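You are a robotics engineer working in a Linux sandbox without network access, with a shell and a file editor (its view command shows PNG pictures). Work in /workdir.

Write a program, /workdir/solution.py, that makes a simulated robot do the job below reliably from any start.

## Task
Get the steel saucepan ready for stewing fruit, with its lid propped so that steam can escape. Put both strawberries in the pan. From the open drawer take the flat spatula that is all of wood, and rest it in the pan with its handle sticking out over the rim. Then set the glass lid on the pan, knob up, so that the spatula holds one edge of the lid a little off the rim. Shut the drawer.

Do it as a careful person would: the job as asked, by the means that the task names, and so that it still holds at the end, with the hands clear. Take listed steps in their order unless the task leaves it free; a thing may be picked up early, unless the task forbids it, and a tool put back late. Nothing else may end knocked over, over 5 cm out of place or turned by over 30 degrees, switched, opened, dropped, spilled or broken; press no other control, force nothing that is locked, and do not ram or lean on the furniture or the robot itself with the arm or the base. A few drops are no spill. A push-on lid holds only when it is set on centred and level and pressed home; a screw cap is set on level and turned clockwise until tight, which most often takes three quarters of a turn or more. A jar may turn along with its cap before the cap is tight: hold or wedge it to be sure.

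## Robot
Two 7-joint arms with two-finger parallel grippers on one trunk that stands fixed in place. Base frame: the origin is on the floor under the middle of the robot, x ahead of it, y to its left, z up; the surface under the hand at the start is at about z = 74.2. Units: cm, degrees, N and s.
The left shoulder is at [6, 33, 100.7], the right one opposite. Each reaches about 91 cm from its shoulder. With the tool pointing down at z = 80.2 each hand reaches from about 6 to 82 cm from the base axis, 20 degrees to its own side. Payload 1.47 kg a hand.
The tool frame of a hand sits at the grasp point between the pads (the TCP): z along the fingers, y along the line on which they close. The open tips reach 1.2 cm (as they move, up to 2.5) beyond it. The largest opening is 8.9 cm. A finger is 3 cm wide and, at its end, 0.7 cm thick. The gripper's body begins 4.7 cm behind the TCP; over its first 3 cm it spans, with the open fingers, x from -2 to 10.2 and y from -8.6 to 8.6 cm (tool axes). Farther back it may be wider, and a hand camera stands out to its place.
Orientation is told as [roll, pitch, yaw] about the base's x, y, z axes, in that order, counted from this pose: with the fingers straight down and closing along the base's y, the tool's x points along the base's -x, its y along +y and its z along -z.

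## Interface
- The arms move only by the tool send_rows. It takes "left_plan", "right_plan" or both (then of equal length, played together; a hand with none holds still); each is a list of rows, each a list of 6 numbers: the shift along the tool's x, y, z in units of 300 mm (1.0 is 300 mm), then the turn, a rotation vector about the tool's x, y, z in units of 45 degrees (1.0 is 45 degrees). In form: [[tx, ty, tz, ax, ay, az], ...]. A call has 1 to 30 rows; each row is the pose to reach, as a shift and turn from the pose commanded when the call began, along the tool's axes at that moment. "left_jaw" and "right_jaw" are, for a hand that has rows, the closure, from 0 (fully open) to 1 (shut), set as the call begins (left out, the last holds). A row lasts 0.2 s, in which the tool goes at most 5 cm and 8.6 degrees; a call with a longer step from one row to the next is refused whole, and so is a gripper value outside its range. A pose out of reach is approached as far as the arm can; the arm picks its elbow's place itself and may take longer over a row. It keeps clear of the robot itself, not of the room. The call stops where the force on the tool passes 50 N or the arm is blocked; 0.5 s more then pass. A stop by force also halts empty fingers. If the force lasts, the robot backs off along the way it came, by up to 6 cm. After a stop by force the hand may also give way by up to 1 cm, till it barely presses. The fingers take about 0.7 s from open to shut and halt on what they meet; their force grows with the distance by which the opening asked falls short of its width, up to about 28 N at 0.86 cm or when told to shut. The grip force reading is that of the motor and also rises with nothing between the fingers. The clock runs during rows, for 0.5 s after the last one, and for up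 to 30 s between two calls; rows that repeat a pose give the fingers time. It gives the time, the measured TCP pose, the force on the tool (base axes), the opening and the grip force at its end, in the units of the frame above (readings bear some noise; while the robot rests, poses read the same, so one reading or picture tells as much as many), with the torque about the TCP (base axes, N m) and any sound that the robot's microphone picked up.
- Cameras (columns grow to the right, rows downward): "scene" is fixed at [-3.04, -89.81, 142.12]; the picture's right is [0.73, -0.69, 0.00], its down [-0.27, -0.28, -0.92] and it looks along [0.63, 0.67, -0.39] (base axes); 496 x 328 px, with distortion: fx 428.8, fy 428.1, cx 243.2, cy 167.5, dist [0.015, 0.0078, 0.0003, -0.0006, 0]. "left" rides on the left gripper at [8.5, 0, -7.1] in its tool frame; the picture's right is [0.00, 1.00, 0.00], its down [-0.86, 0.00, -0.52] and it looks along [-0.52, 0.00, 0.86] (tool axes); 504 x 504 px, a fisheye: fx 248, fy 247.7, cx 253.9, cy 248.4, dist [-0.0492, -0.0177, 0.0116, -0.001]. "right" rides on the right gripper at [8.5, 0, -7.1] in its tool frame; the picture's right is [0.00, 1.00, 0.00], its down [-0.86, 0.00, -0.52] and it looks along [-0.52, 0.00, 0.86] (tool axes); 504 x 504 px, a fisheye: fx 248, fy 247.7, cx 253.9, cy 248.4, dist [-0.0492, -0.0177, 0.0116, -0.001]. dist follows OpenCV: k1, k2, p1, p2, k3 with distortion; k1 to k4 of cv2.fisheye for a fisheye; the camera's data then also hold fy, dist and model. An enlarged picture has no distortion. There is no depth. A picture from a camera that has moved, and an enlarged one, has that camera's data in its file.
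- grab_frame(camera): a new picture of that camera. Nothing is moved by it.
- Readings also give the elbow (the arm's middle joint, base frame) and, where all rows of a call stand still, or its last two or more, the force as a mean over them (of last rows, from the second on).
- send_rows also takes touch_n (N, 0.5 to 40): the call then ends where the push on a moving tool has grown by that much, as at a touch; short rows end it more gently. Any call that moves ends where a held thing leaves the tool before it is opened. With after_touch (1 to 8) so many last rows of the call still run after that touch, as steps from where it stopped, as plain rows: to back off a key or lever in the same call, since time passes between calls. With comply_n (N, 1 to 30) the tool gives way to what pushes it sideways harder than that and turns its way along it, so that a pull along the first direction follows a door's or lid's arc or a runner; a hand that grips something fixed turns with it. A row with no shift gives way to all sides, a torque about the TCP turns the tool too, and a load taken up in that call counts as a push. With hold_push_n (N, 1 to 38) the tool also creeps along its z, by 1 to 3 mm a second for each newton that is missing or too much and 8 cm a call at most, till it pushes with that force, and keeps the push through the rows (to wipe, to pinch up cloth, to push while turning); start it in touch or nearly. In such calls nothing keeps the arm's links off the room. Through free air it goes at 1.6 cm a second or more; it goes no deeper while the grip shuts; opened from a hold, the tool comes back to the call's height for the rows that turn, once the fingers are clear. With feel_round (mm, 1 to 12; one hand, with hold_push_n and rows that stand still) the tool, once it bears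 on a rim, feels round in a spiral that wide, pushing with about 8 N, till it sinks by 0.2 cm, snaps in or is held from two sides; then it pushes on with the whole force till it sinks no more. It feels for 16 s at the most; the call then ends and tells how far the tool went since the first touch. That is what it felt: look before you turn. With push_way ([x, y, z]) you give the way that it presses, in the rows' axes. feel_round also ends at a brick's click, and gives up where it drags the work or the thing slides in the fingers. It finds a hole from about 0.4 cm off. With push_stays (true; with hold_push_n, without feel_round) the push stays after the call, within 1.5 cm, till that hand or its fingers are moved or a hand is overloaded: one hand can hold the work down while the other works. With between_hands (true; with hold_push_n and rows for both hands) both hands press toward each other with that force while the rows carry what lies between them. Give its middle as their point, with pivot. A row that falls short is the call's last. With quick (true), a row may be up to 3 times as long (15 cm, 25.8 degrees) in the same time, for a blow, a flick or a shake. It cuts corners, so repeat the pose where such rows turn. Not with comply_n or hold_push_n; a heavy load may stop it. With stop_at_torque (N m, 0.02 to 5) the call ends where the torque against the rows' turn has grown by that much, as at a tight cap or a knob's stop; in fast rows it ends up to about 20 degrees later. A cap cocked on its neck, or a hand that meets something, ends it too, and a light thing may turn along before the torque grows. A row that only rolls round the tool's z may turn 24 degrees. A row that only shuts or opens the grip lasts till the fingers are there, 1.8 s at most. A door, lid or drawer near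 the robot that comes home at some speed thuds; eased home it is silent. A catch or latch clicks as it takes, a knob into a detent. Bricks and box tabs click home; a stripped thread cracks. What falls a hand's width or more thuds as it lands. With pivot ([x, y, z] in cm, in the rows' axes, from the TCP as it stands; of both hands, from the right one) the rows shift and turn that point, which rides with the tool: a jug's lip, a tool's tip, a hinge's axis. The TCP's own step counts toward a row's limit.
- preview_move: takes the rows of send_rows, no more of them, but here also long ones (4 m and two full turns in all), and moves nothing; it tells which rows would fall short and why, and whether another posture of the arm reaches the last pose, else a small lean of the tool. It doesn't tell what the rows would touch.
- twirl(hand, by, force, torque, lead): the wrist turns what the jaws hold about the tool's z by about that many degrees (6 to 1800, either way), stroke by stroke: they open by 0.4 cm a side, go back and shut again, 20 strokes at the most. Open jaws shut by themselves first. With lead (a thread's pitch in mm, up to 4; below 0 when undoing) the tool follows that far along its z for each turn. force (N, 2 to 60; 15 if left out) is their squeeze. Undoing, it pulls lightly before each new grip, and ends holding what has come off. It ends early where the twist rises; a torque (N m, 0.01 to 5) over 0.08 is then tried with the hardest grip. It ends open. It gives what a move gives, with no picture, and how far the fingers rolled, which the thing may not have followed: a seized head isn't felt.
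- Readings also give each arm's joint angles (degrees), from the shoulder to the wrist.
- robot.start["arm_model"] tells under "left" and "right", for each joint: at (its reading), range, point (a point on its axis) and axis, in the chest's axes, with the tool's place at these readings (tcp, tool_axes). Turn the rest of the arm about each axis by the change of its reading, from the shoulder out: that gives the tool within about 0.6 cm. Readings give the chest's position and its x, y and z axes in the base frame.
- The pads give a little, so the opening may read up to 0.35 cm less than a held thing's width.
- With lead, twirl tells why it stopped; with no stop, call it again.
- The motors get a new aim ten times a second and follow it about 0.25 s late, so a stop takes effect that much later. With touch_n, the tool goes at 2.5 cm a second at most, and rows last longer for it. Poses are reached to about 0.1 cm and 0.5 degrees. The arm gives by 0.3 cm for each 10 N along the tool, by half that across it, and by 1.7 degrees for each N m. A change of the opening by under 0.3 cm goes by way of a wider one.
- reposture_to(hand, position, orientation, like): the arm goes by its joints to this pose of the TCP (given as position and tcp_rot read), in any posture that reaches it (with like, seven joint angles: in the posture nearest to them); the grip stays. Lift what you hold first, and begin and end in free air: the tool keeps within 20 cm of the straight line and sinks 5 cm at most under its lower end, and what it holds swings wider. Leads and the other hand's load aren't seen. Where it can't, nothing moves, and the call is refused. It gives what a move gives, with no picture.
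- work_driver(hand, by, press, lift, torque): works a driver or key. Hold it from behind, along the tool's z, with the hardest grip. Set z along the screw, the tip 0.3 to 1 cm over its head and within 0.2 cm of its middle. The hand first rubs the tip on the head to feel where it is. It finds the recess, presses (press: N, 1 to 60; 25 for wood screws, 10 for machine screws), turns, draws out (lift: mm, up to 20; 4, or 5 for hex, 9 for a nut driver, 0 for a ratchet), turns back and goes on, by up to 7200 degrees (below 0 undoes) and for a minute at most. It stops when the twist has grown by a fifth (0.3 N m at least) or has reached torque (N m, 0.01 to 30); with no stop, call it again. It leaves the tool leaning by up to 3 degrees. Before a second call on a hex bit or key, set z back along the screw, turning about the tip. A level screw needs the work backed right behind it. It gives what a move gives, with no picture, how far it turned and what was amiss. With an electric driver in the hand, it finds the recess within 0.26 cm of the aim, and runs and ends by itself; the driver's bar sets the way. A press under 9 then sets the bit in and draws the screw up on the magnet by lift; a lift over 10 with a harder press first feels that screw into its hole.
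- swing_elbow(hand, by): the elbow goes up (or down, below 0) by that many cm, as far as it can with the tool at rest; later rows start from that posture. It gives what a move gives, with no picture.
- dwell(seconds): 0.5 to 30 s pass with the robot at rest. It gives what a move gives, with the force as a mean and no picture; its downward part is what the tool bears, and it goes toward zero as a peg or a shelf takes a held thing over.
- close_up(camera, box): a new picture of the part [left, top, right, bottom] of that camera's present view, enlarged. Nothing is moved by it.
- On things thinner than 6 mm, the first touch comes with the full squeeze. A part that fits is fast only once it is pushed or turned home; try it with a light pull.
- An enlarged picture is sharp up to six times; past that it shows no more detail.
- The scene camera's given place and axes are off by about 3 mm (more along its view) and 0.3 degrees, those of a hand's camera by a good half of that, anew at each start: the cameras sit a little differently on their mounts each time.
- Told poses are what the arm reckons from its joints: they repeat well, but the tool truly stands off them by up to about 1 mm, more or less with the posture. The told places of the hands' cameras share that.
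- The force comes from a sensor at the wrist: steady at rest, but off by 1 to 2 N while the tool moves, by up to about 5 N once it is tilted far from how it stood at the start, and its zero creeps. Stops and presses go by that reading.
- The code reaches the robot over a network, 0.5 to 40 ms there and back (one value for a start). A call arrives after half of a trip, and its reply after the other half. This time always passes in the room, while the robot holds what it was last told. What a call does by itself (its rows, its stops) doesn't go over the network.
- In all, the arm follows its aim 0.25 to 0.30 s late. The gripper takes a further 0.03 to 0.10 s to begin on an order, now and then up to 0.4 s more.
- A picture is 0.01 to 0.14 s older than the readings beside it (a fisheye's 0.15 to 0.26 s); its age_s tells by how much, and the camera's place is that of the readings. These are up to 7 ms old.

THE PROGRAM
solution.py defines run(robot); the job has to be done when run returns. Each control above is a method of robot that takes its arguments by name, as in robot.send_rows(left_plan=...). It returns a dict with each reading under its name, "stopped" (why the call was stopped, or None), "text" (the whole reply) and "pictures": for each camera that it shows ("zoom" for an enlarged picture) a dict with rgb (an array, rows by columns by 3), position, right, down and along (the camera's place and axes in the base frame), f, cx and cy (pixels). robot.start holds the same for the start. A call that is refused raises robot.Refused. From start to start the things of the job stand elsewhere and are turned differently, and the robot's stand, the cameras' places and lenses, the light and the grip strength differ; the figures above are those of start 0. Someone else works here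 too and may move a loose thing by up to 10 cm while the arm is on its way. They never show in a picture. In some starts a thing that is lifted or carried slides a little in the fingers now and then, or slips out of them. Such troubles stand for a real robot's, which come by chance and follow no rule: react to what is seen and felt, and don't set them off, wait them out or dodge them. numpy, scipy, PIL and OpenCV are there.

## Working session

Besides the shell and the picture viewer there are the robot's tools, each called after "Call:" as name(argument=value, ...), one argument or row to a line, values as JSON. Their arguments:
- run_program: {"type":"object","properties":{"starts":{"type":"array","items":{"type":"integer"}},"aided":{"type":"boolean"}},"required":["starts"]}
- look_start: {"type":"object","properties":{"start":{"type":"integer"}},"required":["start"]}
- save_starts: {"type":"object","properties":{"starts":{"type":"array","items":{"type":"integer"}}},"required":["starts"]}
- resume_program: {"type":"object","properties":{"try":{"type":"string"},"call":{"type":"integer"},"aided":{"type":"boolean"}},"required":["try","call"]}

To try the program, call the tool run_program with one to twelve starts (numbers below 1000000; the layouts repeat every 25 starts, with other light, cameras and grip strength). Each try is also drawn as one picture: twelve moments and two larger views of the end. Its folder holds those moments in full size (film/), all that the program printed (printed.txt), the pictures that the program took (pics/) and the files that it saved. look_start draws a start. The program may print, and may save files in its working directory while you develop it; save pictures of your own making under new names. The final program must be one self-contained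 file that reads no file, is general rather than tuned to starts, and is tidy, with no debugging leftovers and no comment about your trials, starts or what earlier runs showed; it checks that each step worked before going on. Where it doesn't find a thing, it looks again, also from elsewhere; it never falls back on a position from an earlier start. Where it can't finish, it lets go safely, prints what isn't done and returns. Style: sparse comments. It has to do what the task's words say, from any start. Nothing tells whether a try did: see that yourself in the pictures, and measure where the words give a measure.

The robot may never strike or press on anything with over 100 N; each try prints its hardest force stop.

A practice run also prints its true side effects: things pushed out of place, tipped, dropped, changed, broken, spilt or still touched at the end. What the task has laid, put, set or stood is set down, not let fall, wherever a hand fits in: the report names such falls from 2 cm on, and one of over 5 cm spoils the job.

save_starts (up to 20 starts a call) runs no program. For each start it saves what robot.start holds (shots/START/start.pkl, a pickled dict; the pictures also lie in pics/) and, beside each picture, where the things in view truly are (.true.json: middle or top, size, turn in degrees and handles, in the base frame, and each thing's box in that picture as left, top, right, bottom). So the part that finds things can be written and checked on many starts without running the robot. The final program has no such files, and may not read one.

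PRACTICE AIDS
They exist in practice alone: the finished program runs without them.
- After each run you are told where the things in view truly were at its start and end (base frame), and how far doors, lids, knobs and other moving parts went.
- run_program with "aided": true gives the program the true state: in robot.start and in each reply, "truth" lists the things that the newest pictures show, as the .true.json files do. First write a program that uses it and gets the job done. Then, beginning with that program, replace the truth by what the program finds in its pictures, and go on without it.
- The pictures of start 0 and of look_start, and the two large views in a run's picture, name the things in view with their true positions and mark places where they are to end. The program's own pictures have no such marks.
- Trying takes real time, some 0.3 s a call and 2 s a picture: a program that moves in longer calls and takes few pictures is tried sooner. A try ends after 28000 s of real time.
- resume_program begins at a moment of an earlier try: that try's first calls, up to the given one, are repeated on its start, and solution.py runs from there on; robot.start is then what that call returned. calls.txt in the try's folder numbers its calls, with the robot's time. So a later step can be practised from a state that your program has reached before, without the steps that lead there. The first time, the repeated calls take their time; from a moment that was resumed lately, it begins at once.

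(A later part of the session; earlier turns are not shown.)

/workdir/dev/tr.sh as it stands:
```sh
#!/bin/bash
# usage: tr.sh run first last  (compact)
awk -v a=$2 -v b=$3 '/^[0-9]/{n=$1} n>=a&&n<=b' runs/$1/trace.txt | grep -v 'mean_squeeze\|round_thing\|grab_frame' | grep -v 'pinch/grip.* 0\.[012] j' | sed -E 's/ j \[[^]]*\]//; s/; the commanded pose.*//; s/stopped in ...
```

Call:
run_program(
  starts=[17,0,3,4,5,6,7,8,9,10,11,12],
  aided=true,
)

```text
start 17: the program ran to its end; ended at 310 s after 228 calls; force stops 0; side effects: none; picture: runs/022_start17/film.png
truly, at the start (base frame, cm): strawberry middle [56.4, 12.3, 92.6], turned -171.0 degrees; saucepan middle [68.7, -10.7, 95.9], turned 23.0 degrees; strawberry middle [64.9, 43.0, 92.3], turned 34.0 degrees; wooden spatula middle [47.3, -24.1, 74.8], turned -10.0 degrees; centre top drawer middle [45.7, 4.3, 76.5], slid to 30.0 (shut 0.0, open 46.0); saucepan lid middle [70.5, -51.5, 93.9], turned 106.0 degrees
truly, at the end (base frame, cm): strawberry middle [62.8, -15.5, 92.6], turned 162.0 degrees; saucepan middle [68.7, -10.7, 95.9], turned 23.0 degrees; strawberry middle [59.5, -13.2, 92.8], turned -34.0 degrees; wooden spatula middle [52.4, -20.7, 74.8], turned -7.0 degrees; centre top drawer middle [45.7, 4.3, 76.5], slid to 29.99 (shut 0.0, open 46.0); saucepan lid middle [70.5, -51.5, 93.9], turned 106.0 degrees
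truly, parts that move: centre top drawer slides from 0 (shut) to 460 (open) mm: 300 at the start, 299.9 to 300 on the way, 299.9 at the end; portable cooktop heat dial turns from 210 (shut) to 0 (open) degrees: 210 at the start, 210 to 210 on the way, 210 at the end; kitchen scale tare button slides from 0 (shut) to 2 (open) mm: -0 at the start, -0 to -0 on the way, -0 at the end; blender speed dial turns from 0 (shut) to 120 (open) degrees: 0 at the start, 0 to 0 on the way, 0 at the end
rest_spatula: the pan is not in sight
rest_spatula: the spatula or the pan does not keep still
rest_spatula: no free way for the right arm
rest_spatula: no free way for the right arm
rest_spatula: the spatula is out of reach
Not done: spatula resting in the pan; lid propped on the spatula; drawer shut

start 0: the program ran to its end; ended at 281 s after 198 calls; force stops 0; side effects: none; picture: runs/022_start0/film.png
truly, at the start (base frame, cm): strawberry middle [70.4, 26.3, 92.6], turned -108.0 degrees; saucepan middle [68.0, -6.7, 95.9], turned -88.0 degrees; strawberry middle [67.6, 32.4, 92.3], turned -5.0 degrees; wooden spatula middle [39.8, -20.7, 74.8], turned -3.0 degrees; centre top drawer middle [40.7, 4.3, 76.5], slid to 30.0 (shut 0.0, open 46.0); saucepan lid middle [62.9, -45.9, 93.9], turned 34.0 degrees
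truly, at the end (base frame, cm): strawberry middle [71.1, -0.5, 92.6], turned 169.0 degrees; saucepan middle [68.0, -6.7, 95.9], turned -88.0 degrees; wooden spatula middle [65.2, -2.8, 99.0], turned 60.0 degrees; centre top drawer middle [70.7, 4.3, 76.5], slid to -0.0 (shut 0.0, open 46.0); saucepan lid middle [68.0, 2.0, 103.3], turned 75.0 degrees
truly, parts that move: centre top drawer slides from 0 (shut) to 460 (open) mm: 300 at the start, -0 to 300 on the way, -0 at the end; kitchen scale tare button slides from 0 (shut) to 2 (open) mm: -0 at the start, -0 to -0 on the way, -0 at the end; blender speed dial turns from 0 (shut) to 120 (open) degrees: 0 at the start, 0 to 0 on the way, 0 at the end; portable cooktop heat dial turns from 210 (shut) to 0 (open) degrees: 210 at the start, 210 to 210 on the way, 210 at the end; middle drawer slides from 0 (shut) to 460 (open) mm: 0 at the start, 0 to 0 on the way, 0 at the end; wide top drawer slides from 0 (shut) to 460 (open) mm: 0 at the start, 0 to 0 on the way, 0 at the end; toaster cancel button slides from 0 (shut) to 2 (open) mm: -0 at the start, -0 to -0 on the way, -0 at the end; toaster browning dial turns from 0 (shut) to 250 (open) degrees: 100 at the start, 100 to 100 on the way, 100 at the end
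rest_spatula: the right hand lost what it held
Done.

start 3: the program ran to its end; ended at 213 s after 149 calls; force stops 0; side effects: none; picture: runs/022_start3/film.png
truly, at the start (base frame, cm): strawberry middle [69.8, 35.5, 92.6], turned -127.0 degrees; saucepan middle [68.1, 9.3, 95.9], turned -8.0 degrees; strawberry middle [75.6, 46.2, 92.3], turned -112.0 degrees; wooden spatula middle [49.0, -12.0, 74.8], turned 0.0 degrees; centre top drawer middle [45.7, 14.3, 76.5], slid to 30.0 (shut 0.0, open 46.0); saucepan lid middle [62.3, -43.4, 93.9], turned -17.0 degrees
truly, at the end (base frame, cm): strawberry middle [59.6, 10.5, 93.1], turned 172.0 degrees; saucepan middle [68.1, 9.3, 95.9], turned -8.0 degrees; strawberry middle [62.3, 7.4, 92.8], turned -114.0 degrees; wooden spatula middle [56.0, 7.1, 99.0], turned 39.0 degrees; centre top drawer middle [75.7, 14.3, 76.5], slid to -0.0 (shut 0.0, open 46.0); saucepan lid middle [60.1, 10.5, 103.4], turned 32.0 degrees
truly, parts that move: centre top drawer slides from 0 (shut) to 460 (open) mm: 300 at the start, -0 to 300 on the way, -0 at the end; blender speed dial turns from 0 (shut) to 120 (open) degrees: 0 at the start, 0 to 0 on the way, 0 at the end; kitchen scale tare button slides from 0 (shut) to 2 (open) mm: -0 at the start, -0 to -0 on the way, -0 at the end; portable cooktop heat dial turns from 210 (shut) to 0 (open) degrees: 210 at the start, 210 to 210 on the way, 210 at the end; dial turns from 0 (shut) to 355 (open) degrees: 0 at the start, 0 to 0 on the way, 0 at the end; toaster browning dial turns from 0 (shut) to 250 (open) degrees: 100 at the start, 100 to 100 on the way, 100 at the end; wide top drawer slides from 0 (shut) to 460 (open) mm: 0 at the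 start, 0 to 0 on the way, 0 at the end; toaster cancel button slides from 0 (shut) to 2 (open) mm: -0 at the start, -0 to -0 on the way, -0 at the end
Done.

start 4: the program ran to its end; ended at 268 s after 185 calls; force stops 0; side effects: none; picture: runs/022_start4/film.png
truly, at the start (base frame, cm): strawberry middle [75.0, 27.3, 92.6], turned 21.0 degrees; saucepan middle [68.0, -3.1, 95.9], turned -90.0 degrees; strawberry middle [59.5, 59.7, 92.3], turned -3.0 degrees; wooden spatula middle [53.3, -34.5, 74.8], turned 3.0 degrees; centre top drawer middle [45.7, -5.7, 76.5], slid to 30.0 (shut 0.0, open 46.0); saucepan lid middle [65.7, -43.4, 93.9], turned 60.0 degrees
truly, at the end (base frame, cm): strawberry middle [69.7, 3.3, 92.9], turned -43.0 degrees; saucepan middle [68.0, -3.1, 95.9], turned -90.0 degrees; strawberry middle [66.7, 6.2, 92.8], turned -28.0 degrees; wooden spatula middle [64.2, 1.8, 99.0], turned 40.0 degrees; centre top drawer middle [75.7, -5.7, 76.5], slid to -0.0 (shut 0.0, open 46.0); saucepan lid middle [68.3, 5.5, 103.3], turned 102.0 degrees
truly, parts that move: centre top drawer slides from 0 (shut) to 460 (open) mm: 300 at the start, -0 to 300 on the way, -0 at the end; kitchen scale tare button slides from 0 (shut) to 2 (open) mm: -0 at the start, -0 to -0 on the way, -0 at the end; left top drawer slides from 0 (shut) to 460 (open) mm: 0 at the start, 0 to 0 on the way, 0 at the end; portable cooktop heat dial turns from 210 (shut) to 0 (open) degrees: 210 at the start, 210 to 210 on the way, 210 at the end; blender speed dial turns from 0 (shut) to 120 (open) degrees: 0 at the start, 0 to 0 on the way, 0 at the end; dial turns from 0 (shut) to 355 (open) degrees: 0 at the start, 0 to 0 on the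 way, 0 at the end; middle drawer slides from 0 (shut) to 460 (open) mm: 0 at the start, 0 to 0 on the way, 0 at the end; toaster cancel button slides from 0 (shut) to 2 (open) mm: -0 at the start, -0 to -0 on the way, -0 at the end
Done.

start 5: the program ran to its end; ended at 263 s after 173 calls; force stops 0; side effects: none; picture: runs/022_start5/film.png
truly, at the start (base frame, cm): strawberry middle [71.9, 45.9, 92.6], turned -41.0 degrees; saucepan middle [66.0, 9.0, 95.9], turned -174.0 degrees; strawberry middle [67.5, 22.5, 92.3], turned -179.0 degrees; wooden spatula middle [51.3, -22.9, 74.8], turned 9.0 degrees; centre top drawer middle [45.7, 4.3, 76.5], slid to 30.0 (shut 0.0, open 46.0); saucepan lid middle [63.5, -44.0, 93.9], turned -129.0 degrees
truly, at the end (base frame, cm): strawberry middle [74.5, 10.0, 92.6], turned -47.0 degrees; saucepan middle [66.0, 9.0, 95.9], turned -174.0 degrees; strawberry middle [78.0, 6.0, 92.8], turned -158.0 degrees; wooden spatula middle [70.5, 6.4, 99.0], turned 40.0 degrees; centre top drawer middle [75.7, 4.3, 76.5], slid to -0.0 (shut 0.0, open 46.0); saucepan lid middle [74.6, 10.1, 103.3], turned -86.0 degrees
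truly, parts that move: centre top drawer slides from 0 (shut) to 460 (open) mm: 300 at the start, -0 to 300 on the way, -0 at the end; kitchen scale tare button slides from 0 (shut) to 2 (open) mm: -0 at the start, -0 to -0 on the way, -0 at the end; blender speed dial turns from 0 (shut) to 120 (open) degrees: 0 at the start, 0 to 0 on the way, 0 at the end; portable cooktop heat dial turns from 210 (shut) to 0 (open) degrees: 210 at the start, 210 to 210 on the way, 210 at the end; middle drawer slides from 0 (shut) to 460 (open) mm: 0 at the start, 0 to 0 on the way, 0 at the end; dial turns from 0 (shut) to 355 (open) degrees: 0 at the start, 0 to 0 on the way, 0 at the end; left top drawer slides from 0 (shut) to 460 (open) mm: 0 at the start, 0 to 0 on the way, 0 at the end; toaster cancel button slides from 0 (shut) to 2 (open) mm: -0 at the start, -0 to -0 on the way, -0 at the end
Done.

start 6: the program ran to its end; ended at 297 s after 199 calls; force stops 0; side effects: none; picture: runs/022_start6/film.png
truly, at the start (base frame, cm): strawberry middle [68.9, 22.0, 92.6], turned 124.0 degrees; saucepan middle [69.6, -0.1, 95.9], turned 161.0 degrees; strawberry middle [80.9, 47.6, 92.3], turned 109.0 degrees; wooden spatula middle [49.0, -32.0, 74.8], turned 0.0 degrees; centre top drawer middle [45.7, -5.7, 76.5], slid to 30.0 (shut 0.0, open 46.0); saucepan lid middle [65.6, -37.8, 93.9], turned -118.0 degrees
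truly, at the end (base frame, cm): strawberry middle [79.4, -3.3, 93.4], turned 114.0 degrees; saucepan middle [69.6, -0.1, 95.9], turned 161.0 degrees; strawberry middle [80.5, -6.5, 92.8], turned 7.0 degrees; wooden spatula middle [74.9, -7.2, 99.0], turned 60.0 degrees; centre top drawer middle [75.7, -5.7, 76.5], slid to -0.0 (shut 0.0, open 46.0); saucepan lid middle [77.8, -2.6, 103.4], turned -90.0 degrees
truly, parts that move: centre top drawer slides from 0 (shut) to 460 (open) mm: 300 at the start, -0 to 300 on the way, -0 at the end; kitchen scale tare button slides from 0 (shut) to 2 (open) mm: -0 at the start, -0 to -0 on the way, -0 at the end; blender speed dial turns from 0 (shut) to 120 (open) degrees: 0 at the start, 0 to 0 on the way, 0 at the end; portable cooktop heat dial turns from 210 (shut) to 0 (open) degrees: 210 at the start, 210 to 210 on the way, 210 at the end; dial turns from 0 (shut) to 355 (open) degrees: 0 at the start, 0 to 0 on the way, 0 at the end; left top drawer slides from 0 (shut) to 460 (open) mm: 0 at the start, 0 to 0 on the way, 0 at the end
rest_spatula: the right hand lost what it held
Done.

start 7: the program ran to its end; ended at 229 s after 153 calls; force stops 0; side effects: none; picture: runs/022_start7/film.png
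truly, at the start (base frame, cm): strawberry middle [75.9, 60.2, 92.6], turned -7.0 degrees; saucepan middle [60.2, 16.9, 95.9], turned 104.0 degrees; strawberry middle [72.3, 54.4, 92.3], turned -19.0 degrees; wooden spatula middle [44.0, -17.0, 74.8], turned 0.0 degrees; centre top drawer middle [40.7, 9.3, 76.5], slid to 30.0 (shut 0.0, open 46.0); saucepan lid middle [61.5, -32.4, 93.9], turned -27.0 degrees
truly, at the end (base frame, cm): strawberry middle [63.9, 7.0, 93.0], turned -65.0 degrees; saucepan middle [60.2, 16.9, 95.9], turned 104.0 degrees; strawberry middle [61.3, 9.8, 92.8], turned -44.0 degrees; wooden spatula middle [58.4, 5.5, 99.0], turned 39.0 degrees; centre top drawer middle [70.7, 9.3, 76.5], slid to -0.0 (shut 0.0, open 46.0); saucepan lid middle [62.7, 8.9, 103.3], turned 9.0 degrees
truly, parts that move: centre top drawer slides from 0 (shut) to 460 (open) mm: 300 at the start, -0 to 300 on the way, -0 at the end; kitchen scale tare button slides from 0 (shut) to 2 (open) mm: -0 at the start, -0 to -0 on the way, -0 at the end; blender speed dial turns from 0 (shut) to 120 (open) degrees: 0 at the start, 0 to 0 on the way, 0 at the end; dial turns from 0 (shut) to 355 (open) degrees: 0 at the start, 0 to 0 on the way, 0 at the end; portable cooktop heat dial turns from 210 (shut) to 0 (open) degrees: 210 at the start, 210 to 210 on the way, 210 at the end; toaster cancel button slides from 0 (shut) to 2 (open) mm: -0 at the start, -0 to -0 on the way, -0 at the end; toaster browning dial turns from 0 (shut) to 250 (open) degrees: 100 at the start, 100 to 100 on the way, 100 at the end
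rest_spatula: the right arm did not reach its goal
Done.

start 8: the program ran to its end; ended at 241 s after 168 calls; force stops 0; side effects: none; picture: runs/022_start8/film.png
truly, at the start (base frame, cm): strawberry middle [57.9, 61.2, 92.6], turned -14.0 degrees; saucepan middle [65.6, 10.5, 95.9], turned -113.0 degrees; strawberry middle [51.3, 45.0, 92.3], turned -168.0 degrees; wooden spatula middle [40.8, -17.9, 74.8], turned 7.0 degrees; centre top drawer middle [40.7, 9.3, 76.5], slid to 30.0 (shut 0.0, open 46.0); saucepan lid middle [59.9, -27.6, 93.9], turned 150.0 degrees
truly, at the end (base frame, cm): strawberry middle [70.8, 17.0, 92.7], turned -44.0 degrees; saucepan middle [65.6, 10.5, 95.9], turned -113.0 degrees; strawberry middle [67.9, 18.3, 92.8], turned 91.0 degrees; wooden spatula middle [65.5, 14.3, 99.0], turned 50.0 degrees; centre top drawer middle [70.7, 9.3, 76.5], slid to -0.0 (shut 0.0, open 46.0); saucepan lid middle [69.1, 18.5, 103.3], turned -177.0 degrees
truly, parts that move: centre top drawer slides from 0 (shut) to 460 (open) mm: 300 at the start, -0 to 300 on the way, -0 at the end; kitchen scale tare button slides from 0 (shut) to 2 (open) mm: -0 at the start, -0 to -0 on the way, -0 at the end; portable cooktop heat dial turns from 210 (shut) to 0 (open) degrees: 210 at the start, 210 to 210 on the way, 210 at the end; blender speed dial turns from 0 (shut) to 120 (open) degrees: 0 at the start, 0 to 0 on the way, 0 at the end; left top drawer slides from 0 (shut) to 460 (open) mm: 0 at the start, 0 to 0 on the way, 0 at the end; wide top drawer slides from 0 (shut) to 460 (open) mm: 0 at the start, 0 to 0 on the way, 0 at the end; toaster browning dial turns from 0 (shut) to 250 (open) degrees: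 100 at the start, 100 to 100 on the way, 100 at the end; toaster cancel button slides from 0 (shut) to 2 (open) mm: -0 at the start, -0 to -0 on the way, -0 at the end
Done.

start 9: the program ran to its end; ended at 501 s after 473 calls; force stops 0; side effects: none; picture: runs/022_start9/film.png
truly, at the start (base frame, cm): strawberry middle [65.6, 11.5, 92.6], turned -71.0 degrees; saucepan middle [82.0, -0.9, 95.9], turned 86.0 degrees; strawberry middle [72.0, 34.7, 92.3], turned -158.0 degrees; wooden spatula middle [59.0, -22.0, 74.8], turned 0.0 degrees; centre top drawer middle [55.7, 4.3, 76.5], slid to 30.0 (shut 0.0, open 46.0); saucepan lid middle [78.5, -35.3, 93.9], turned 151.0 degrees
truly, at the end (base frame, cm): strawberry middle [84.8, -8.6, 92.7], turned -137.0 degrees; saucepan middle [82.0, -0.9, 95.9], turned 86.0 degrees; strawberry middle [80.1, -9.0, 92.8], turned -115.0 degrees; wooden spatula middle [78.8, -13.6, 99.0], turned 60.0 degrees; centre top drawer middle [55.7, 4.3, 76.5], slid to 30.0 (shut 0.0, open 46.0); saucepan lid middle [75.9, -31.0, 93.9], turned 152.0 degrees
truly, parts that move: centre top drawer slides from 0 (shut) to 460 (open) mm: 300 at the start, 300 to 300 on the way, 300 at the end; portable cooktop heat dial turns from 210 (shut) to 0 (open) degrees: 210 at the start, 210 to 210 on the way, 210 at the end; pepper mill head turns from 0 (shut) to 360 (open) degrees: 0 at the start, 0 to 0 on the way, 0 at the end; kitchen scale tare button slides from 0 (shut) to 2 (open) mm: -0 at the start, -0 to -0 on the way, -0 at the end; blender speed dial turns from 0 (shut) to 120 (open) degrees: 0 at the start, 0 to 0 on the way, 0 at the end; middle drawer slides from 0 (shut) to 460 (open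) mm: 0 at the start, 0 to 0 on the way, 0 at the end; wide top drawer slides from 0 (shut) to 460 (open) mm: 0 at the start, 0 to 0 on the way, 0 at the end; toaster cancel button slides from 0 (shut) to 2 (open) mm: -0 at the start, -0 to -0 on the way, -0 at the end
prop_lid: no free way for the right arm
prop_lid: the lid could not be gripped
prop_lid: the lid could not be gripped
prop_lid: the lid could not be gripped
prop_lid: the lid could not be gripped
Not done: lid propped on the spatula; drawer shut

start 10: the program ran to its end; ended at 385 s after 365 calls; force stops 0; side effects: none; picture: runs/022_start10/film.png
truly, at the start (base frame, cm): strawberry middle [69.6, 55.7, 92.6], turned 134.0 degrees; saucepan middle [67.5, 10.4, 95.9], turned -107.0 degrees; strawberry middle [59.6, 54.3, 92.3], turned -85.0 degrees; wooden spatula middle [49.0, -22.0, 74.8], turned 0.0 degrees; centre top drawer middle [45.7, 4.3, 76.5], slid to 30.0 (shut 0.0, open 46.0); saucepan lid middle [69.6, -29.2, 93.9], turned -73.0 degrees
truly, at the end (base frame, cm): strawberry middle [72.4, 15.3, 92.6], turned 124.0 degrees; saucepan middle [67.5, 10.4, 95.9], turned -107.0 degrees; strawberry middle [68.8, 18.8, 92.8], turned -164.0 degrees; wooden spatula middle [66.0, 15.1, 99.0], turned 40.0 degrees; centre top drawer middle [45.7, 4.3, 76.5], slid to 29.98 (shut 0.0, open 46.0); saucepan lid middle [69.4, -29.2, 93.9], turned -75.0 degrees; turner middle [49.0, 35.0, 75.2], turned 0.0 degrees
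truly, parts that move: centre top drawer slides from 0 (shut) to 460 (open) mm: 300 at the start, 299.8 to 300 on the way, 299.8 at the end; kitchen scale tare button slides from 0 (shut) to 2 (open) mm: -0 at the start, -0 to -0 on the way, -0 at the end; left top drawer slides from 0 (shut) to 460 (open) mm: 0 at the start, 0 to 0 on the way, 0 at the end; portable cooktop heat dial turns from 210 (shut) to 0 (open) degrees: 210 at the start, 210 to 210 on the way, 210 at the end; blender speed dial turns from 0 (shut) to 120 (open) degrees: 0 at the start, 0 to 0 on the way, 0 at the end; wide top drawer slides from 0 (shut) to 460 (open) mm: 0 at the start, 0 to 0 on the way, 0 at the end; toaster cancel button slides from 0 (shut) to 2 (open) mm: -0 at the start, -0 to -0 on the way, -0 at the end; toaster browning dial turns from 0 (shut) to 250 (open) degrees: 100 at the start, 100 to 100 on the way, 100 at the end
prop_lid: the right hand lost what it held
prop_lid: the lid is not in sight
prop_lid: the lid could not be gripped
prop_lid: the lid is gone
prop_lid: the lid could not be gripped
Not done: lid propped on the spatula; drawer shut

start 11: the program ran to its end; ended at 245 s after 171 calls; force stops 0; side effects: none; picture: runs/022_start11/film.png
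truly, at the start (base frame, cm): strawberry middle [57.3, 36.9, 92.6], turned 61.0 degrees; saucepan middle [64.7, 4.1, 95.9], turned -163.0 degrees; strawberry middle [70.1, 47.7, 92.3], turned 18.0 degrees; wooden spatula middle [44.0, -22.0, 74.8], turned 0.0 degrees; centre top drawer middle [40.7, 4.3, 76.5], slid to 30.0 (shut 0.0, open 46.0); saucepan lid middle [56.9, -45.3, 93.9], turned 117.0 degrees
truly, at the end (base frame, cm): strawberry middle [72.4, 6.5, 92.6], turned -22.0 degrees; saucepan middle [64.7, 4.1, 95.9], turned -163.0 degrees; strawberry middle [75.2, 3.5, 92.8], turned -48.0 degrees; wooden spatula middle [69.3, 2.8, 99.0], turned 50.0 degrees; centre top drawer middle [70.7, 4.3, 76.5], slid to -0.0 (shut 0.0, open 46.0); saucepan lid middle [73.0, 6.9, 103.3], turned 162.0 degrees
truly, parts that move: centre top drawer slides from 0 (shut) to 460 (open) mm: 300 at the start, -0 to 300 on the way, -0 at the end; kitchen scale tare button slides from 0 (shut) to 2 (open) mm: -0 at the start, -0 to -0 on the way, -0 at the end; blender speed dial turns from 0 (shut) to 120 (open) degrees: 0 at the start, 0 to 0 on the way, 0 at the end; portable cooktop heat dial turns from 210 (shut) to 0 (open) degrees: 210 at the start, 210 to 210 on the way, 210 at the end; middle drawer slides from 0 (shut) to 460 (open) mm: 0 at the start, 0 to 0 on the way, 0 at the end; dial turns from 0 (shut) to 355 (open) degrees: 0 at the start, 0 to 0 on the way, 0 at the end; left top drawer slides from 0 (shut) to 460 (open) mm: 0 at the start, 0 to 0 on the way, 0 at the end; toaster cancel button slides from 0 (shut) to 2 (open) mm: -0 at the start, -0 to -0 on the way, -0 at the end
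Done.

start 12: the program ran to its end; ended at 325 s after 214 calls; force stops 0; side effects: none; picture: runs/022_start12/film.png
truly, at the start (base frame, cm): strawberry middle [75.0, 36.9, 92.6], turned 27.0 degrees; saucepan middle [71.4, 9.1, 95.9], turned -92.0 degrees; strawberry middle [76.7, 30.4, 92.3], turned 10.0 degrees; wooden spatula middle [68.6, -14.4, 74.8], turned 0.0 degrees; centre top drawer middle [55.7, 14.3, 76.5], slid to 30.0 (shut 0.0, open 46.0); saucepan lid middle [71.9, -28.1, 93.9], turned -92.0 degrees
truly, at the end (base frame, cm): strawberry middle [69.0, 18.3, 92.6], turned -21.0 degrees; saucepan middle [71.4, 9.1, 95.9], turned -92.0 degrees; wooden spatula middle [67.8, 14.1, 99.0], turned 40.0 degrees; centre top drawer middle [85.7, 14.3, 76.5], slid to -0.0 (shut 0.0, open 46.0); saucepan lid middle [72.1, 17.4, 103.3], turned -59.0 degrees
truly, parts that move: centre top drawer slides from 0 (shut) to 460 (open) mm: 300 at the start, -0 to 300 on the way, -0 at the end; kitchen scale tare button slides from 0 (shut) to 2 (open) mm: -0 at the start, -0 to -0 on the way, -0 at the end; blender speed dial turns from 0 (shut) to 120 (open) degrees: 0 at the start, 0 to 0 on the way, 0 at the end; portable cooktop heat dial turns from 210 (shut) to 0 (open) degrees: 210 at the start, 210 to 210 on the way, 210 at the end; middle drawer slides from 0 (shut) to 460 (open) mm: 0 at the start, 0 to 0 on the way, 0 at the end; wide top drawer slides from 0 (shut) to 460 (open) mm: 0 at the start, 0 to 0 on the way, 0 at the end; toaster cancel button slides from 0 (shut) to 2 (open) mm: -0 at the start, -0 to -0 on the way, -0 at the end
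shut_drawer: the drawer stopped short
shut_drawer: the drawer stopped short
shut_drawer: the drawer stopped short
shut_drawer: the drawer stopped short
shut_drawer: the drawer stopped short
Not done: drawer shut
```

```bash
cd /workdir; for r in 17 0 6 7 9 10 12; do echo -n "$r: "; awk '/^[0-9]/{n=$1} /PRINT/{printf "%s ",n}' runs/022_start$r/trace.txt; echo; done; dev/tr.sh 022_start17 108 128; echo; n=$(awk '/^[0-9]/{n=$1} /PRINT/{print n; exit}' runs/022_start0/trace.txt); dev/tr.sh 022_start0 $((n-4)) $((n+1)); echo;  n=$(awk '/^[0-9]/{n=$1} /PRINT/{print n; exit}' runs/022_start6/trace.txt); dev/tr.sh 022_start6 $((n-6)) $((n+1)); echo;  n=$(awk '/^[0-9]/{n=$1} /PRINT/{print n; exit}' runs/022_start7/trace.txt); grep -B3 -A3 "^$n " runs/022_start7/trace.txt | cut -c1-330; echo;  n=$(awk '/^[0-9]/{n=$1} /PRINT/{print n; exit}' runs/022_start12/trace.txt); dev/tr.sh 022_start12 $((n-5)) $((n+8)); grep 'SEE counter\|SEE drawer' runs/022_start12/trace.txt
```

```text
17: 121 202 212 213 223 228 
0: 102 198 
6: 125 199 
7: 112 153 
9: 184 265 335 399 469 473 
10: 164 185 249 293 361 365 
12: 188 194 200 206 212 214 
110 t156 rest_spatula/T r [48.8,-27.6,108.1] -0,-7,-129 w 1.24 20.6
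  TRUE spat [54.2,-21.1,105.0] 50.0 7
  SEE grip [23.9,-0.1,2.0] az-180 el0 tilt0 | 0.45 0.51
  SEE pan None | 0.12 0.19
114 t159 look_down_on/T r [48.1,-18.4,113.5] 0,30,-160 w 1.24 20.8
  TRUE spat [56.3,-15.6,116.2] 19.0 30
  SEE pan [61.2,-13.7,91.0] | 0.41 0.44 0.26 0.03 0.25 0.03
  SEE pan_handle None | 0.22
117 t160 look_down_on/T r [51.5,-21.8,114.4] -15,22,-168 w 1.24 21.0
  TRUE spat [60.1,-19.6,116.0] 12.0 27
  SEE pan [61.1,-13.6,91.0] | 0.37 0.34 0.20 0.04 0.19 0.03
  SEE pan_handle None | 0.25
120 t162 look_down_on/T r [48.7,-13.6,114.4] 14,22,-153 w 1.24 21.1
  TRUE spat [56.9,-10.1,116.0] 27.0 26
  SEE pan [61.0,-13.6,91.0] | 0.43 0.37 0.20 0.02 0.17 0.02
  SEE pan_handle None | 0.27
PRINT rest_spatula: the pan is not in sight
123 t166 recover/T r [28.9,-22.3,104.5] -0,-19,169 w 1.24 21.0
  TRUE spat [36.4,-23.6,99.6] -10.0 20
124 t172 recover/feel r [30.4,-22.3,91.7] -0,-19,169 w 1.24 20.8
  TRUE spat [37.9,-23.7,86.8] -10.0 20
125 t179 recover/feel r [37.6,-22.1,85.3] -0,-9,169 w 1.24 20.6
  TRUE spat [45.8,-23.6,81.8] -11.0 10
126 t184 recover/feel r [38.7,-22.1,76.8] -0,0,169 w 1.24 20.9 STOP23 touch
  TRUE spat [47.3,-23.7,74.8] -11.0 1
127 t186 let_go/grip r [38.7,-22.1,76.8] -0,0,169 w 2.52 0.1
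128 t187 lift_clear/move r [38.7,-22.2,82.8] -0,0,169 w 2.52 0.0

98 t132 take_spatula/feel r [32.2,-20.3,76.6] 0,0,177 w 2.6 0.1 STOP7 touch
99 t133 take_spatula/move r [32.2,-20.3,76.7] 0,0,177 w 2.6 0.0
  SEE flat_spatula [39.3,-20.8,74.8] az177 el0 tilt0 | 0.50 0.50
101 t135 take_spatula/grip r [32.2,-20.3,76.7] 0,0,177 w 1.23 27.9
102 t137 lift_spatula/move r [33.2,-20.2,84.8] -0,-8,177 w 0.0 22.6 STOP8 left-tool
  TRUE spat [39.6,-20.6,74.8] -3.0 0
PRINT rest_spatula: the right hand lost what it held
103 t138 let_go/grip r [33.1,-20.3,84.7] -0,-8,177 w 1.01 0.0

119 t179 take_spatula/grip r [52.9,-51.3,93.8] 0,49,158 w 1.28 27.6
120 t180 lift_spatula/move r [51.9,-51.0,97.7] 0,49,158 w 1.28 28.3
  TRUE spat [61.5,-54.9,95.3] -22.0 2
122 t184 watch_pan/T l [64.5,25.0,114.0] 14,59,129 w 4.25 0.1
125 t189 rest_spatula/T r [66.9,-21.5,108.3] 0,42,-126 w 0.0 20.2 STOP18 left-tool
  TRUE spat [73.3,-19.0,91.6] 22.0 0
PRINT rest_spatula: the right hand lost what it held
126 t190 let_go/grip r [66.9,-21.8,108.4] 0,43,-126 w 1.01 0.0

        TRUE wooden spatula5.7 [58.1, 5.0, 99.3] 40.0 32
111 t162 rest_spatula/let_go/grip r [53.18, 0.95, 105.87] [-0.3, -11.4, -139.7] F [-0.3, 0.3, 0.3] w 3.0 0.1 j [48, 40, -26, 46, 14, 108, -11]
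        TRUE wooden spatula5.7 [58.4, 5.5, 99.0] 39.0 32
112 t163 rest_spatula/back_off/move r [53.44, 1.18, 108.08] [-0.2, -11.1, -139.7] F [-0.2, 0.5, 0.4] w 3.0 0.0 j [40, 52, -23, 18, 18, 121, -8] right hand out of reach, approached as far as the arm can: row 2 (row 2: the arm is stretched; short by 0.3 cm and 0.0 degrees)
PRINT rest_spatula: the right arm did not reach its goal
113 t164 recover/lift_clear/move r [53.4, 1.1, 108.18] [-0.4, -11.3, -139.7] F [-0.1, 0.4, 0.3] w 3.0 0.0 j [41, 50, -23, 22, 17, 120, -8] right hand out of reach, approached as far as the arm can: row 1 (row 1: the arm is stretched; short by 1.1 cm and 0.0 degrees)
115 t167 rest_spatula/park/travel/move l [40.01, 45.99, 117.84] [0.3, 10.1, -160.1] F [0.2, -0.1, 0.0] w 3.95 0.1 j [-3, -27, -11, 110, -6, 86, 5]

183 t261 shut_drawer/feel r [30.3,-3.3,85.5] -0,11,-154 w 0.49 0.0
184 t268 shut_drawer/feel r [43.8,-3.3,85.1] -0,34,-171 F [-2.5,0.8,-0.1] w 0.45 0.1
  TRUE centre top drawer [67.6,14.3,76.5] None None
185 t274 shut_drawer/feel r [57.4,-3.0,84.5] -0,54,-180 F [-3.1,0.4,0.4] w 0.45 0.6
  TRUE centre top drawer [81.4,14.3,76.5] None None
186 t276 shut_drawer/feel r [60.6,-3.0,84.5] -0,54,-180 w 0.49 0.1
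  TRUE centre top drawer [85.6,14.3,76.5] None None
187 t278 shut_drawer/feel r [61.7,-3.0,84.3] 0,54,-179 w 0.49 0.1 heard: click STOP7 touch
188 t280 back_off/move r [55.2,-3.0,89.0] 0,54,-179 w 0.49 0.1
PRINT shut_drawer: the drawer stopped short
190 t281 shut_drawer/T r [56.1,-3.0,91.2] -0,55,179 w 0.49 0.2
191 t284 shut_drawer/feel r [58.1,-3.0,84.5] -0,55,179 w 0.49 0.0
192 t286 shut_drawer/feel r [60.7,-3.0,84.5] -0,55,179 w 0.49 0.1
193 t288 shut_drawer/feel r [61.7,-3.0,84.5] -0,55,179 w 0.49 0.0 STOP7 touch
194 t290 back_off/move r [55.1,-3.0,89.0] -0,55,179 w 0.49 0.0
PRINT shut_drawer: the drawer stopped short
196 t291 shut_drawer/T r [56.2,-2.9,91.1] -0,55,179 w 0.49 0.0
    SEE counter_edge 63.5 | 0.66
    SEE drawer (35.3 -24.6) | 0.40 0.42
```

```bash
cd /workdir; dev/tr.sh 022_start9 172 212; echo; dev/tr.sh 022_start10 153 228 | grep -v 'sweep\|park'
```

```text
173 t243 take_lid/T r [74.3,-35.0,102.9] 0,44,178 w 6.53 0.0
  SEE lid None | 0.10 0.06
176 t245 look_down_on/T r [66.0,-34.8,113.5] -0,29,178 w 6.53 0.1
  SEE lid [76.1,-31.0,91.0] az0 el0 tilt0 | 0.48 0.38 0.15 0.06 0.12 0.05
179 t247 take_lid/T r [71.5,-32.0,102.9] -0,44,-168 w 6.53 0.1
  SEE lid [76.0,-31.0,91.0] az0 el0 tilt0 | 0.50 0.47
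181 t251 take_lid/feel r [75.1,-31.2,97.0] -0,44,-168 w 6.53 0.0
  SEE lid [76.0,-31.0,91.0] az0 el0 tilt0 | 0.52 0.52
183 t253 take_lid/grip r [75.1,-31.2,97.0] -0,45,-168 F [-0.8,-1.4,3.1] w 4.08 27.6
184 t254 back_off/move r [75.1,-31.2,99.9] 0,44,-168 w 4.08 27.6
  TRUE lid [75.9,-31.1,96.8] 152.0 0
PRINT prop_lid: no free way for the right arm
185 t256 lift_clear/move r [71.0,-32.1,104.2] 0,44,-168 F [0.1,0.2,-2.1] w 4.08 27.5
  TRUE lid [71.8,-32.0,101.0] 152.0 0
187 t257 recover/T r [75.1,-31.3,100.0] 0,45,-168 w 4.08 28.4
  TRUE lid [76.0,-31.2,96.8] 152.0 0
188 t260 recover/feel r [75.1,-31.2,97.1] -0,45,-168 w 4.08 27.6 STOP8 touch
  TRUE lid [75.9,-31.0,93.9] 152.0 0
189 t261 let_go/grip r [75.1,-31.3,97.0] -0,45,-168 w 5.35 0.2
191 t264 look_down_on/T r [71.7,-14.8,114.2] -14,22,177 w 5.35 0.1
194 t265 watch_pan/T l [71.1,19.7,114.2] 15,60,126 w 4.6 0.0
  SEE raised_lid [81.7,-9.3,98.9] az-0 el-3 tilt4 | 0.26
197 t266 take_lid/T r [78.1,-10.2,111.0] 1,40,-161 w 6.48 0.1
  SEE raised_lid [81.7,-9.0,98.9] az-0 el-3 tilt4 | 0.25
200 t270 take_lid/feel r [81.3,-9.0,105.0] 1,41,-161 w 6.48 0.1
  SEE raised_lid [81.5,-9.2,99.2] az-0 el-1 tilt1 | 0.27
203 t272 take_lid/grip r [81.3,-9.1,105.0] 1,41,-161 w 0.0 22.8
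204 t274 take_lid/grip r [81.3,-9.1,105.0] 1,41,-161 w 6.53 0.1
205 t275 take_lid/move r [77.9,-10.1,111.1] 1,41,-161 w 6.53 0.0
207 t276 look_down_on/T r [69.5,-12.9,113.6] 0,30,-162 w 6.53 0.1
  SEE raised_lid [81.7,-9.2,98.6] az-0 el0 tilt3 | 0.28
211 t278 take_lid/T r [77.3,-11.1,110.4] -4,45,-165 w 6.53 0.0

  SEE pan [69.8,18.6,91.0] | 0.29 0.33
  SEE resting_spatula [65.8,15.1,99.1] az-139 el30 tilt30 | 0.61
155 t204 take_lid/T r [64.8,-29.3,102.4] 0,55,-176 w 6.48 0.2
  SEE lid [69.7,-29.1,91.0] az0 el0 tilt0 | 0.47 0.48
157 t208 take_lid/feel r [68.6,-29.0,97.0] 0,55,-176 w 6.48 0.0
  SEE lid [69.6,-29.1,91.0] az0 el0 tilt0 | 0.52 0.52
159 t210 take_lid/grip r [68.6,-29.1,97.0] 0,55,-176 w 4.08 28.2
160 t210 back_off/move r [68.6,-29.1,100.2] 0,55,-176 w 4.16 0.1
  TRUE lid [69.4,-29.2,94.0] -75.0 1
164 t213 prop_lid/T r [68.7,-29.1,100.3] 0,55,-176 F [0.1,-0.5,2.6] w 0.0 20.4 STOP1 left-tool
PRINT prop_lid: the right hand lost what it held
165 t215 let_go/grip r [68.6,-29.1,100.0] 0,54,-176 w 1.0 0.0
167 t218 look_down_on/T r [63.7,8.9,113.6] -15,29,-145 w 1.0 0.0
170 t219 watch_pan/T l [49.5,41.8,114.0] 14,60,148 F [-0.1,2.0,0.5] w 3.97 0.0
  SEE raised_lid None | 0.18
  SEE lid None | 0.35 0.24 0.12 0.06 0.11 0.05
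PRINT prop_lid: the lid is not in sight
187 t247 look_down_on/T r [63.8,8.9,113.7] -15,29,-145 w 0.49 0.0
190 t250 watch_pan/T l [49.5,41.7,114.0] 14,59,148 F [-0.2,2.3,0.2] w 0.57 0.1
  SEE raised_lid [70.0,18.6,99.0] az-0 el-3 tilt4 | 0.20
193 t252 take_lid/T r [66.2,15.4,110.3] -1,51,-142 w 6.48 0.1
  SEE raised_lid [70.0,18.7,98.9] az-0 el-4 tilt5 | 0.22
196 t257 take_lid/feel r [69.6,18.3,104.5] -1,49,-142 w 6.48 0.1
  SEE raised_lid [69.6,18.0,99.2] az-1 el-1 tilt7 | 0.24
199 t258 take_lid/move r [66.5,15.7,110.3] -0,49,-141 w 6.48 0.2
201 t260 look_down_on/T r [60.0,10.6,113.3] -0,29,-141 w 6.48 0.2
  SEE raised_lid [69.4,18.2,98.8] az-0 el-5 tilt6 | 0.21
205 t261 take_lid/T r [66.0,15.2,110.1] -2,49,-142 w 6.48 0.0
  SEE raised_lid [70.0,18.7,98.7] az-0 el-5 tilt5 | 0.23
208 t265 take_lid/feel r [69.6,18.3,104.4] -1,49,-142 w 6.48 0.0
  SEE raised_lid [69.8,18.0,99.0] az-1 el-2 tilt6 | 0.22
211 t267 take_lid/move r [66.6,15.7,110.1] -2,49,-142 w 6.48 0.1
213 t268 look_down_on/T r [60.0,10.6,113.4] -0,29,-140 w 6.48 0.0
  SEE raised_lid [69.4,18.3,98.7] az-0 el-2 tilt2 | 0.25
217 t270 take_lid/T r [65.4,14.9,109.8] -2,52,-143 w 6.48 0.1
  SEE raised_lid [70.1,18.8,99.0] az-0 el-2 tilt2 | 0.24
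220 t274 take_lid/feel r [69.4,18.2,104.6] -1,52,-142 w 6.48 0.0
  SEE raised_lid None | 0.19
223 t277 take_lid/move r [66.1,15.6,110.1] -1,52,-142 w 6.48 0.1
225 t278 look_down_on/T r [60.0,10.8,113.3] -0,30,-141 w 6.48 0.2
  SEE raised_lid [69.3,18.1,98.4] az-0 el-0 tilt0 | 0.24
```

```bash
cd /workdir; cat dev/fake.py | head -24; sed -n '/^184 /,/^185 /p' runs/022_start9/trace.txt | cut -c1-250; grep -n 'resting_sp\|pan_handle\|SEE drawer\|counter_edge' runs/022_start9/trace.txt | head -5; dev/tr.sh 022_start17 203 214
```

```text
import sys; sys.path.insert(0,'/workdir'); sys.path.insert(0,'/workdir/dev')
from solution import *
from common import load
import time
class R: pass
for s in range(25):
    d,th=load(s); r=R(); r.start=d; r.truth=th
    j=Job(r); T=j.true(); room=j.room; room.lid=j.lid(); t0=time.time(); out=[]
    placed=[]
    for k,o in (('strawberry3.4','strawberry3.2'),('strawberry3.2','strawberry3.4')):
        room.berries=placed or [np.array(T[o]['centre'])]
        b=vec(*T[k]['centre'][:2],92.55); g=plan_berry_grasp(j.left,b,T[k]['yaw'])
        if g is None: out.append('NOGRASP'); continue
        pose,w=g; held=(np.linalg.inv(pose)@np.append(b,1))[:3]
        rel=plan_berry_release(j.left,held,3.9,j.right.bearing(room.pan)+180)
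        if rel is None: out.append('NOREL'); continue
        p=apply(rel[0][0],held[None])[0]; p[2]=92.95; placed=placed+[p]
        out.append('b lean%.0f mis%.0f fall%.1f @%s'%(np.degrees(np.arccos(-pose[2,2])),abs(wrap(2*(azimuth_of(pose[:3,0])-T[k]['yaw']))/2),rel[1],np.round((p-room.pan)[:2])))
    room.berries=placed
    g=plan_spatula_grasp(j.right,j.spat())
    if g is None: out.append('NOSP')
    else:
        grip,c=g; a=j.right; a.aim=j.spat()@grip; a.width=1.1; a.load=apply(np.linalg.inv(grip),spatula_points())
        e=plan_drawer_exit(a,grip); rest=plan_spatula_rest(a,grip)
184 t254 prop_lid/take_lid/back_off/move r [75.12, -31.28, 99.98] [0.1, 44.9, -168.1] F [0.2, -0.4, -1.7] w 4.08 27.6 j [-10, 19, 13, 107, 19, 10, -29]
        TRUE saucepan lid18.0 [75.9, -31.1, 96.8] 152.0 0
PRINT prop_lid: no free way for the right arm
185 t256 recover/lift_clear/move r [71.0, -32.16, 104.21] [0.1, 44.9, -168.2] F [0.1, 0.2, -2.1] w 4.08 27.5 j [-13, 8, 14, 113, 23, 14, -31]
23:    SEE counter_edge 63.6 | 0.64
24:    SEE drawer (35.2 -34.7) | 0.50 0.47
27:    SEE pan_handle 86.0 | 0.49
220:    SEE resting_spatula [79.0, -13.8, 99.1] az-121 el30 tilt30 | 0.59
204 t260 recover/T r [25.2,-19.4,105.9] 0,-20,173 w 1.6 20.9
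  TRUE spat [36.2,-20.8,97.9] -7.0 30
205 t266 recover/feel r [26.6,-19.4,93.1] 0,-19,172 w 1.6 21.5
  TRUE spat [37.7,-20.8,85.1] -7.0 30
206 t273 recover/feel r [33.4,-19.2,86.3] 0,-10,172 w 1.6 21.2
  TRUE spat [45.6,-20.8,80.2] -7.0 21
207 t279 recover/feel r [39.2,-19.1,78.5] 0,0,172 w 1.6 21.3
  TRUE spat [52.4,-20.8,75.5] -7.0 11
208 t281 recover/feel r [39.3,-19.1,76.7] 0,-0,172 w 1.6 21.1 STOP5 touch
  TRUE spat [52.4,-20.8,74.8] -7.0 10
209 t282 let_go/grip r [39.3,-19.1,76.7] 0,-0,172 w 2.88 0.0
  TRUE spat [52.4,-20.7,74.8] -7.0 0
210 t284 lift_clear/move r [39.2,-19.1,82.7] 0,0,172 w 2.88 0.2
212 t287 park/T l [39.9,45.9,118.2] -0,10,-159 w 3.96 0.0
PRINT rest_spatula: no free way for the right arm
213 t291 lift_clear/move r [39.2,-19.1,88.7] 0,0,172 w 2.88 0.1
PRINT rest_spatula: no free way for the right arm
214 t294 lift_clear/move r [39.2,-19.0,94.7] 0,0,172 w 2.88 0.0
```

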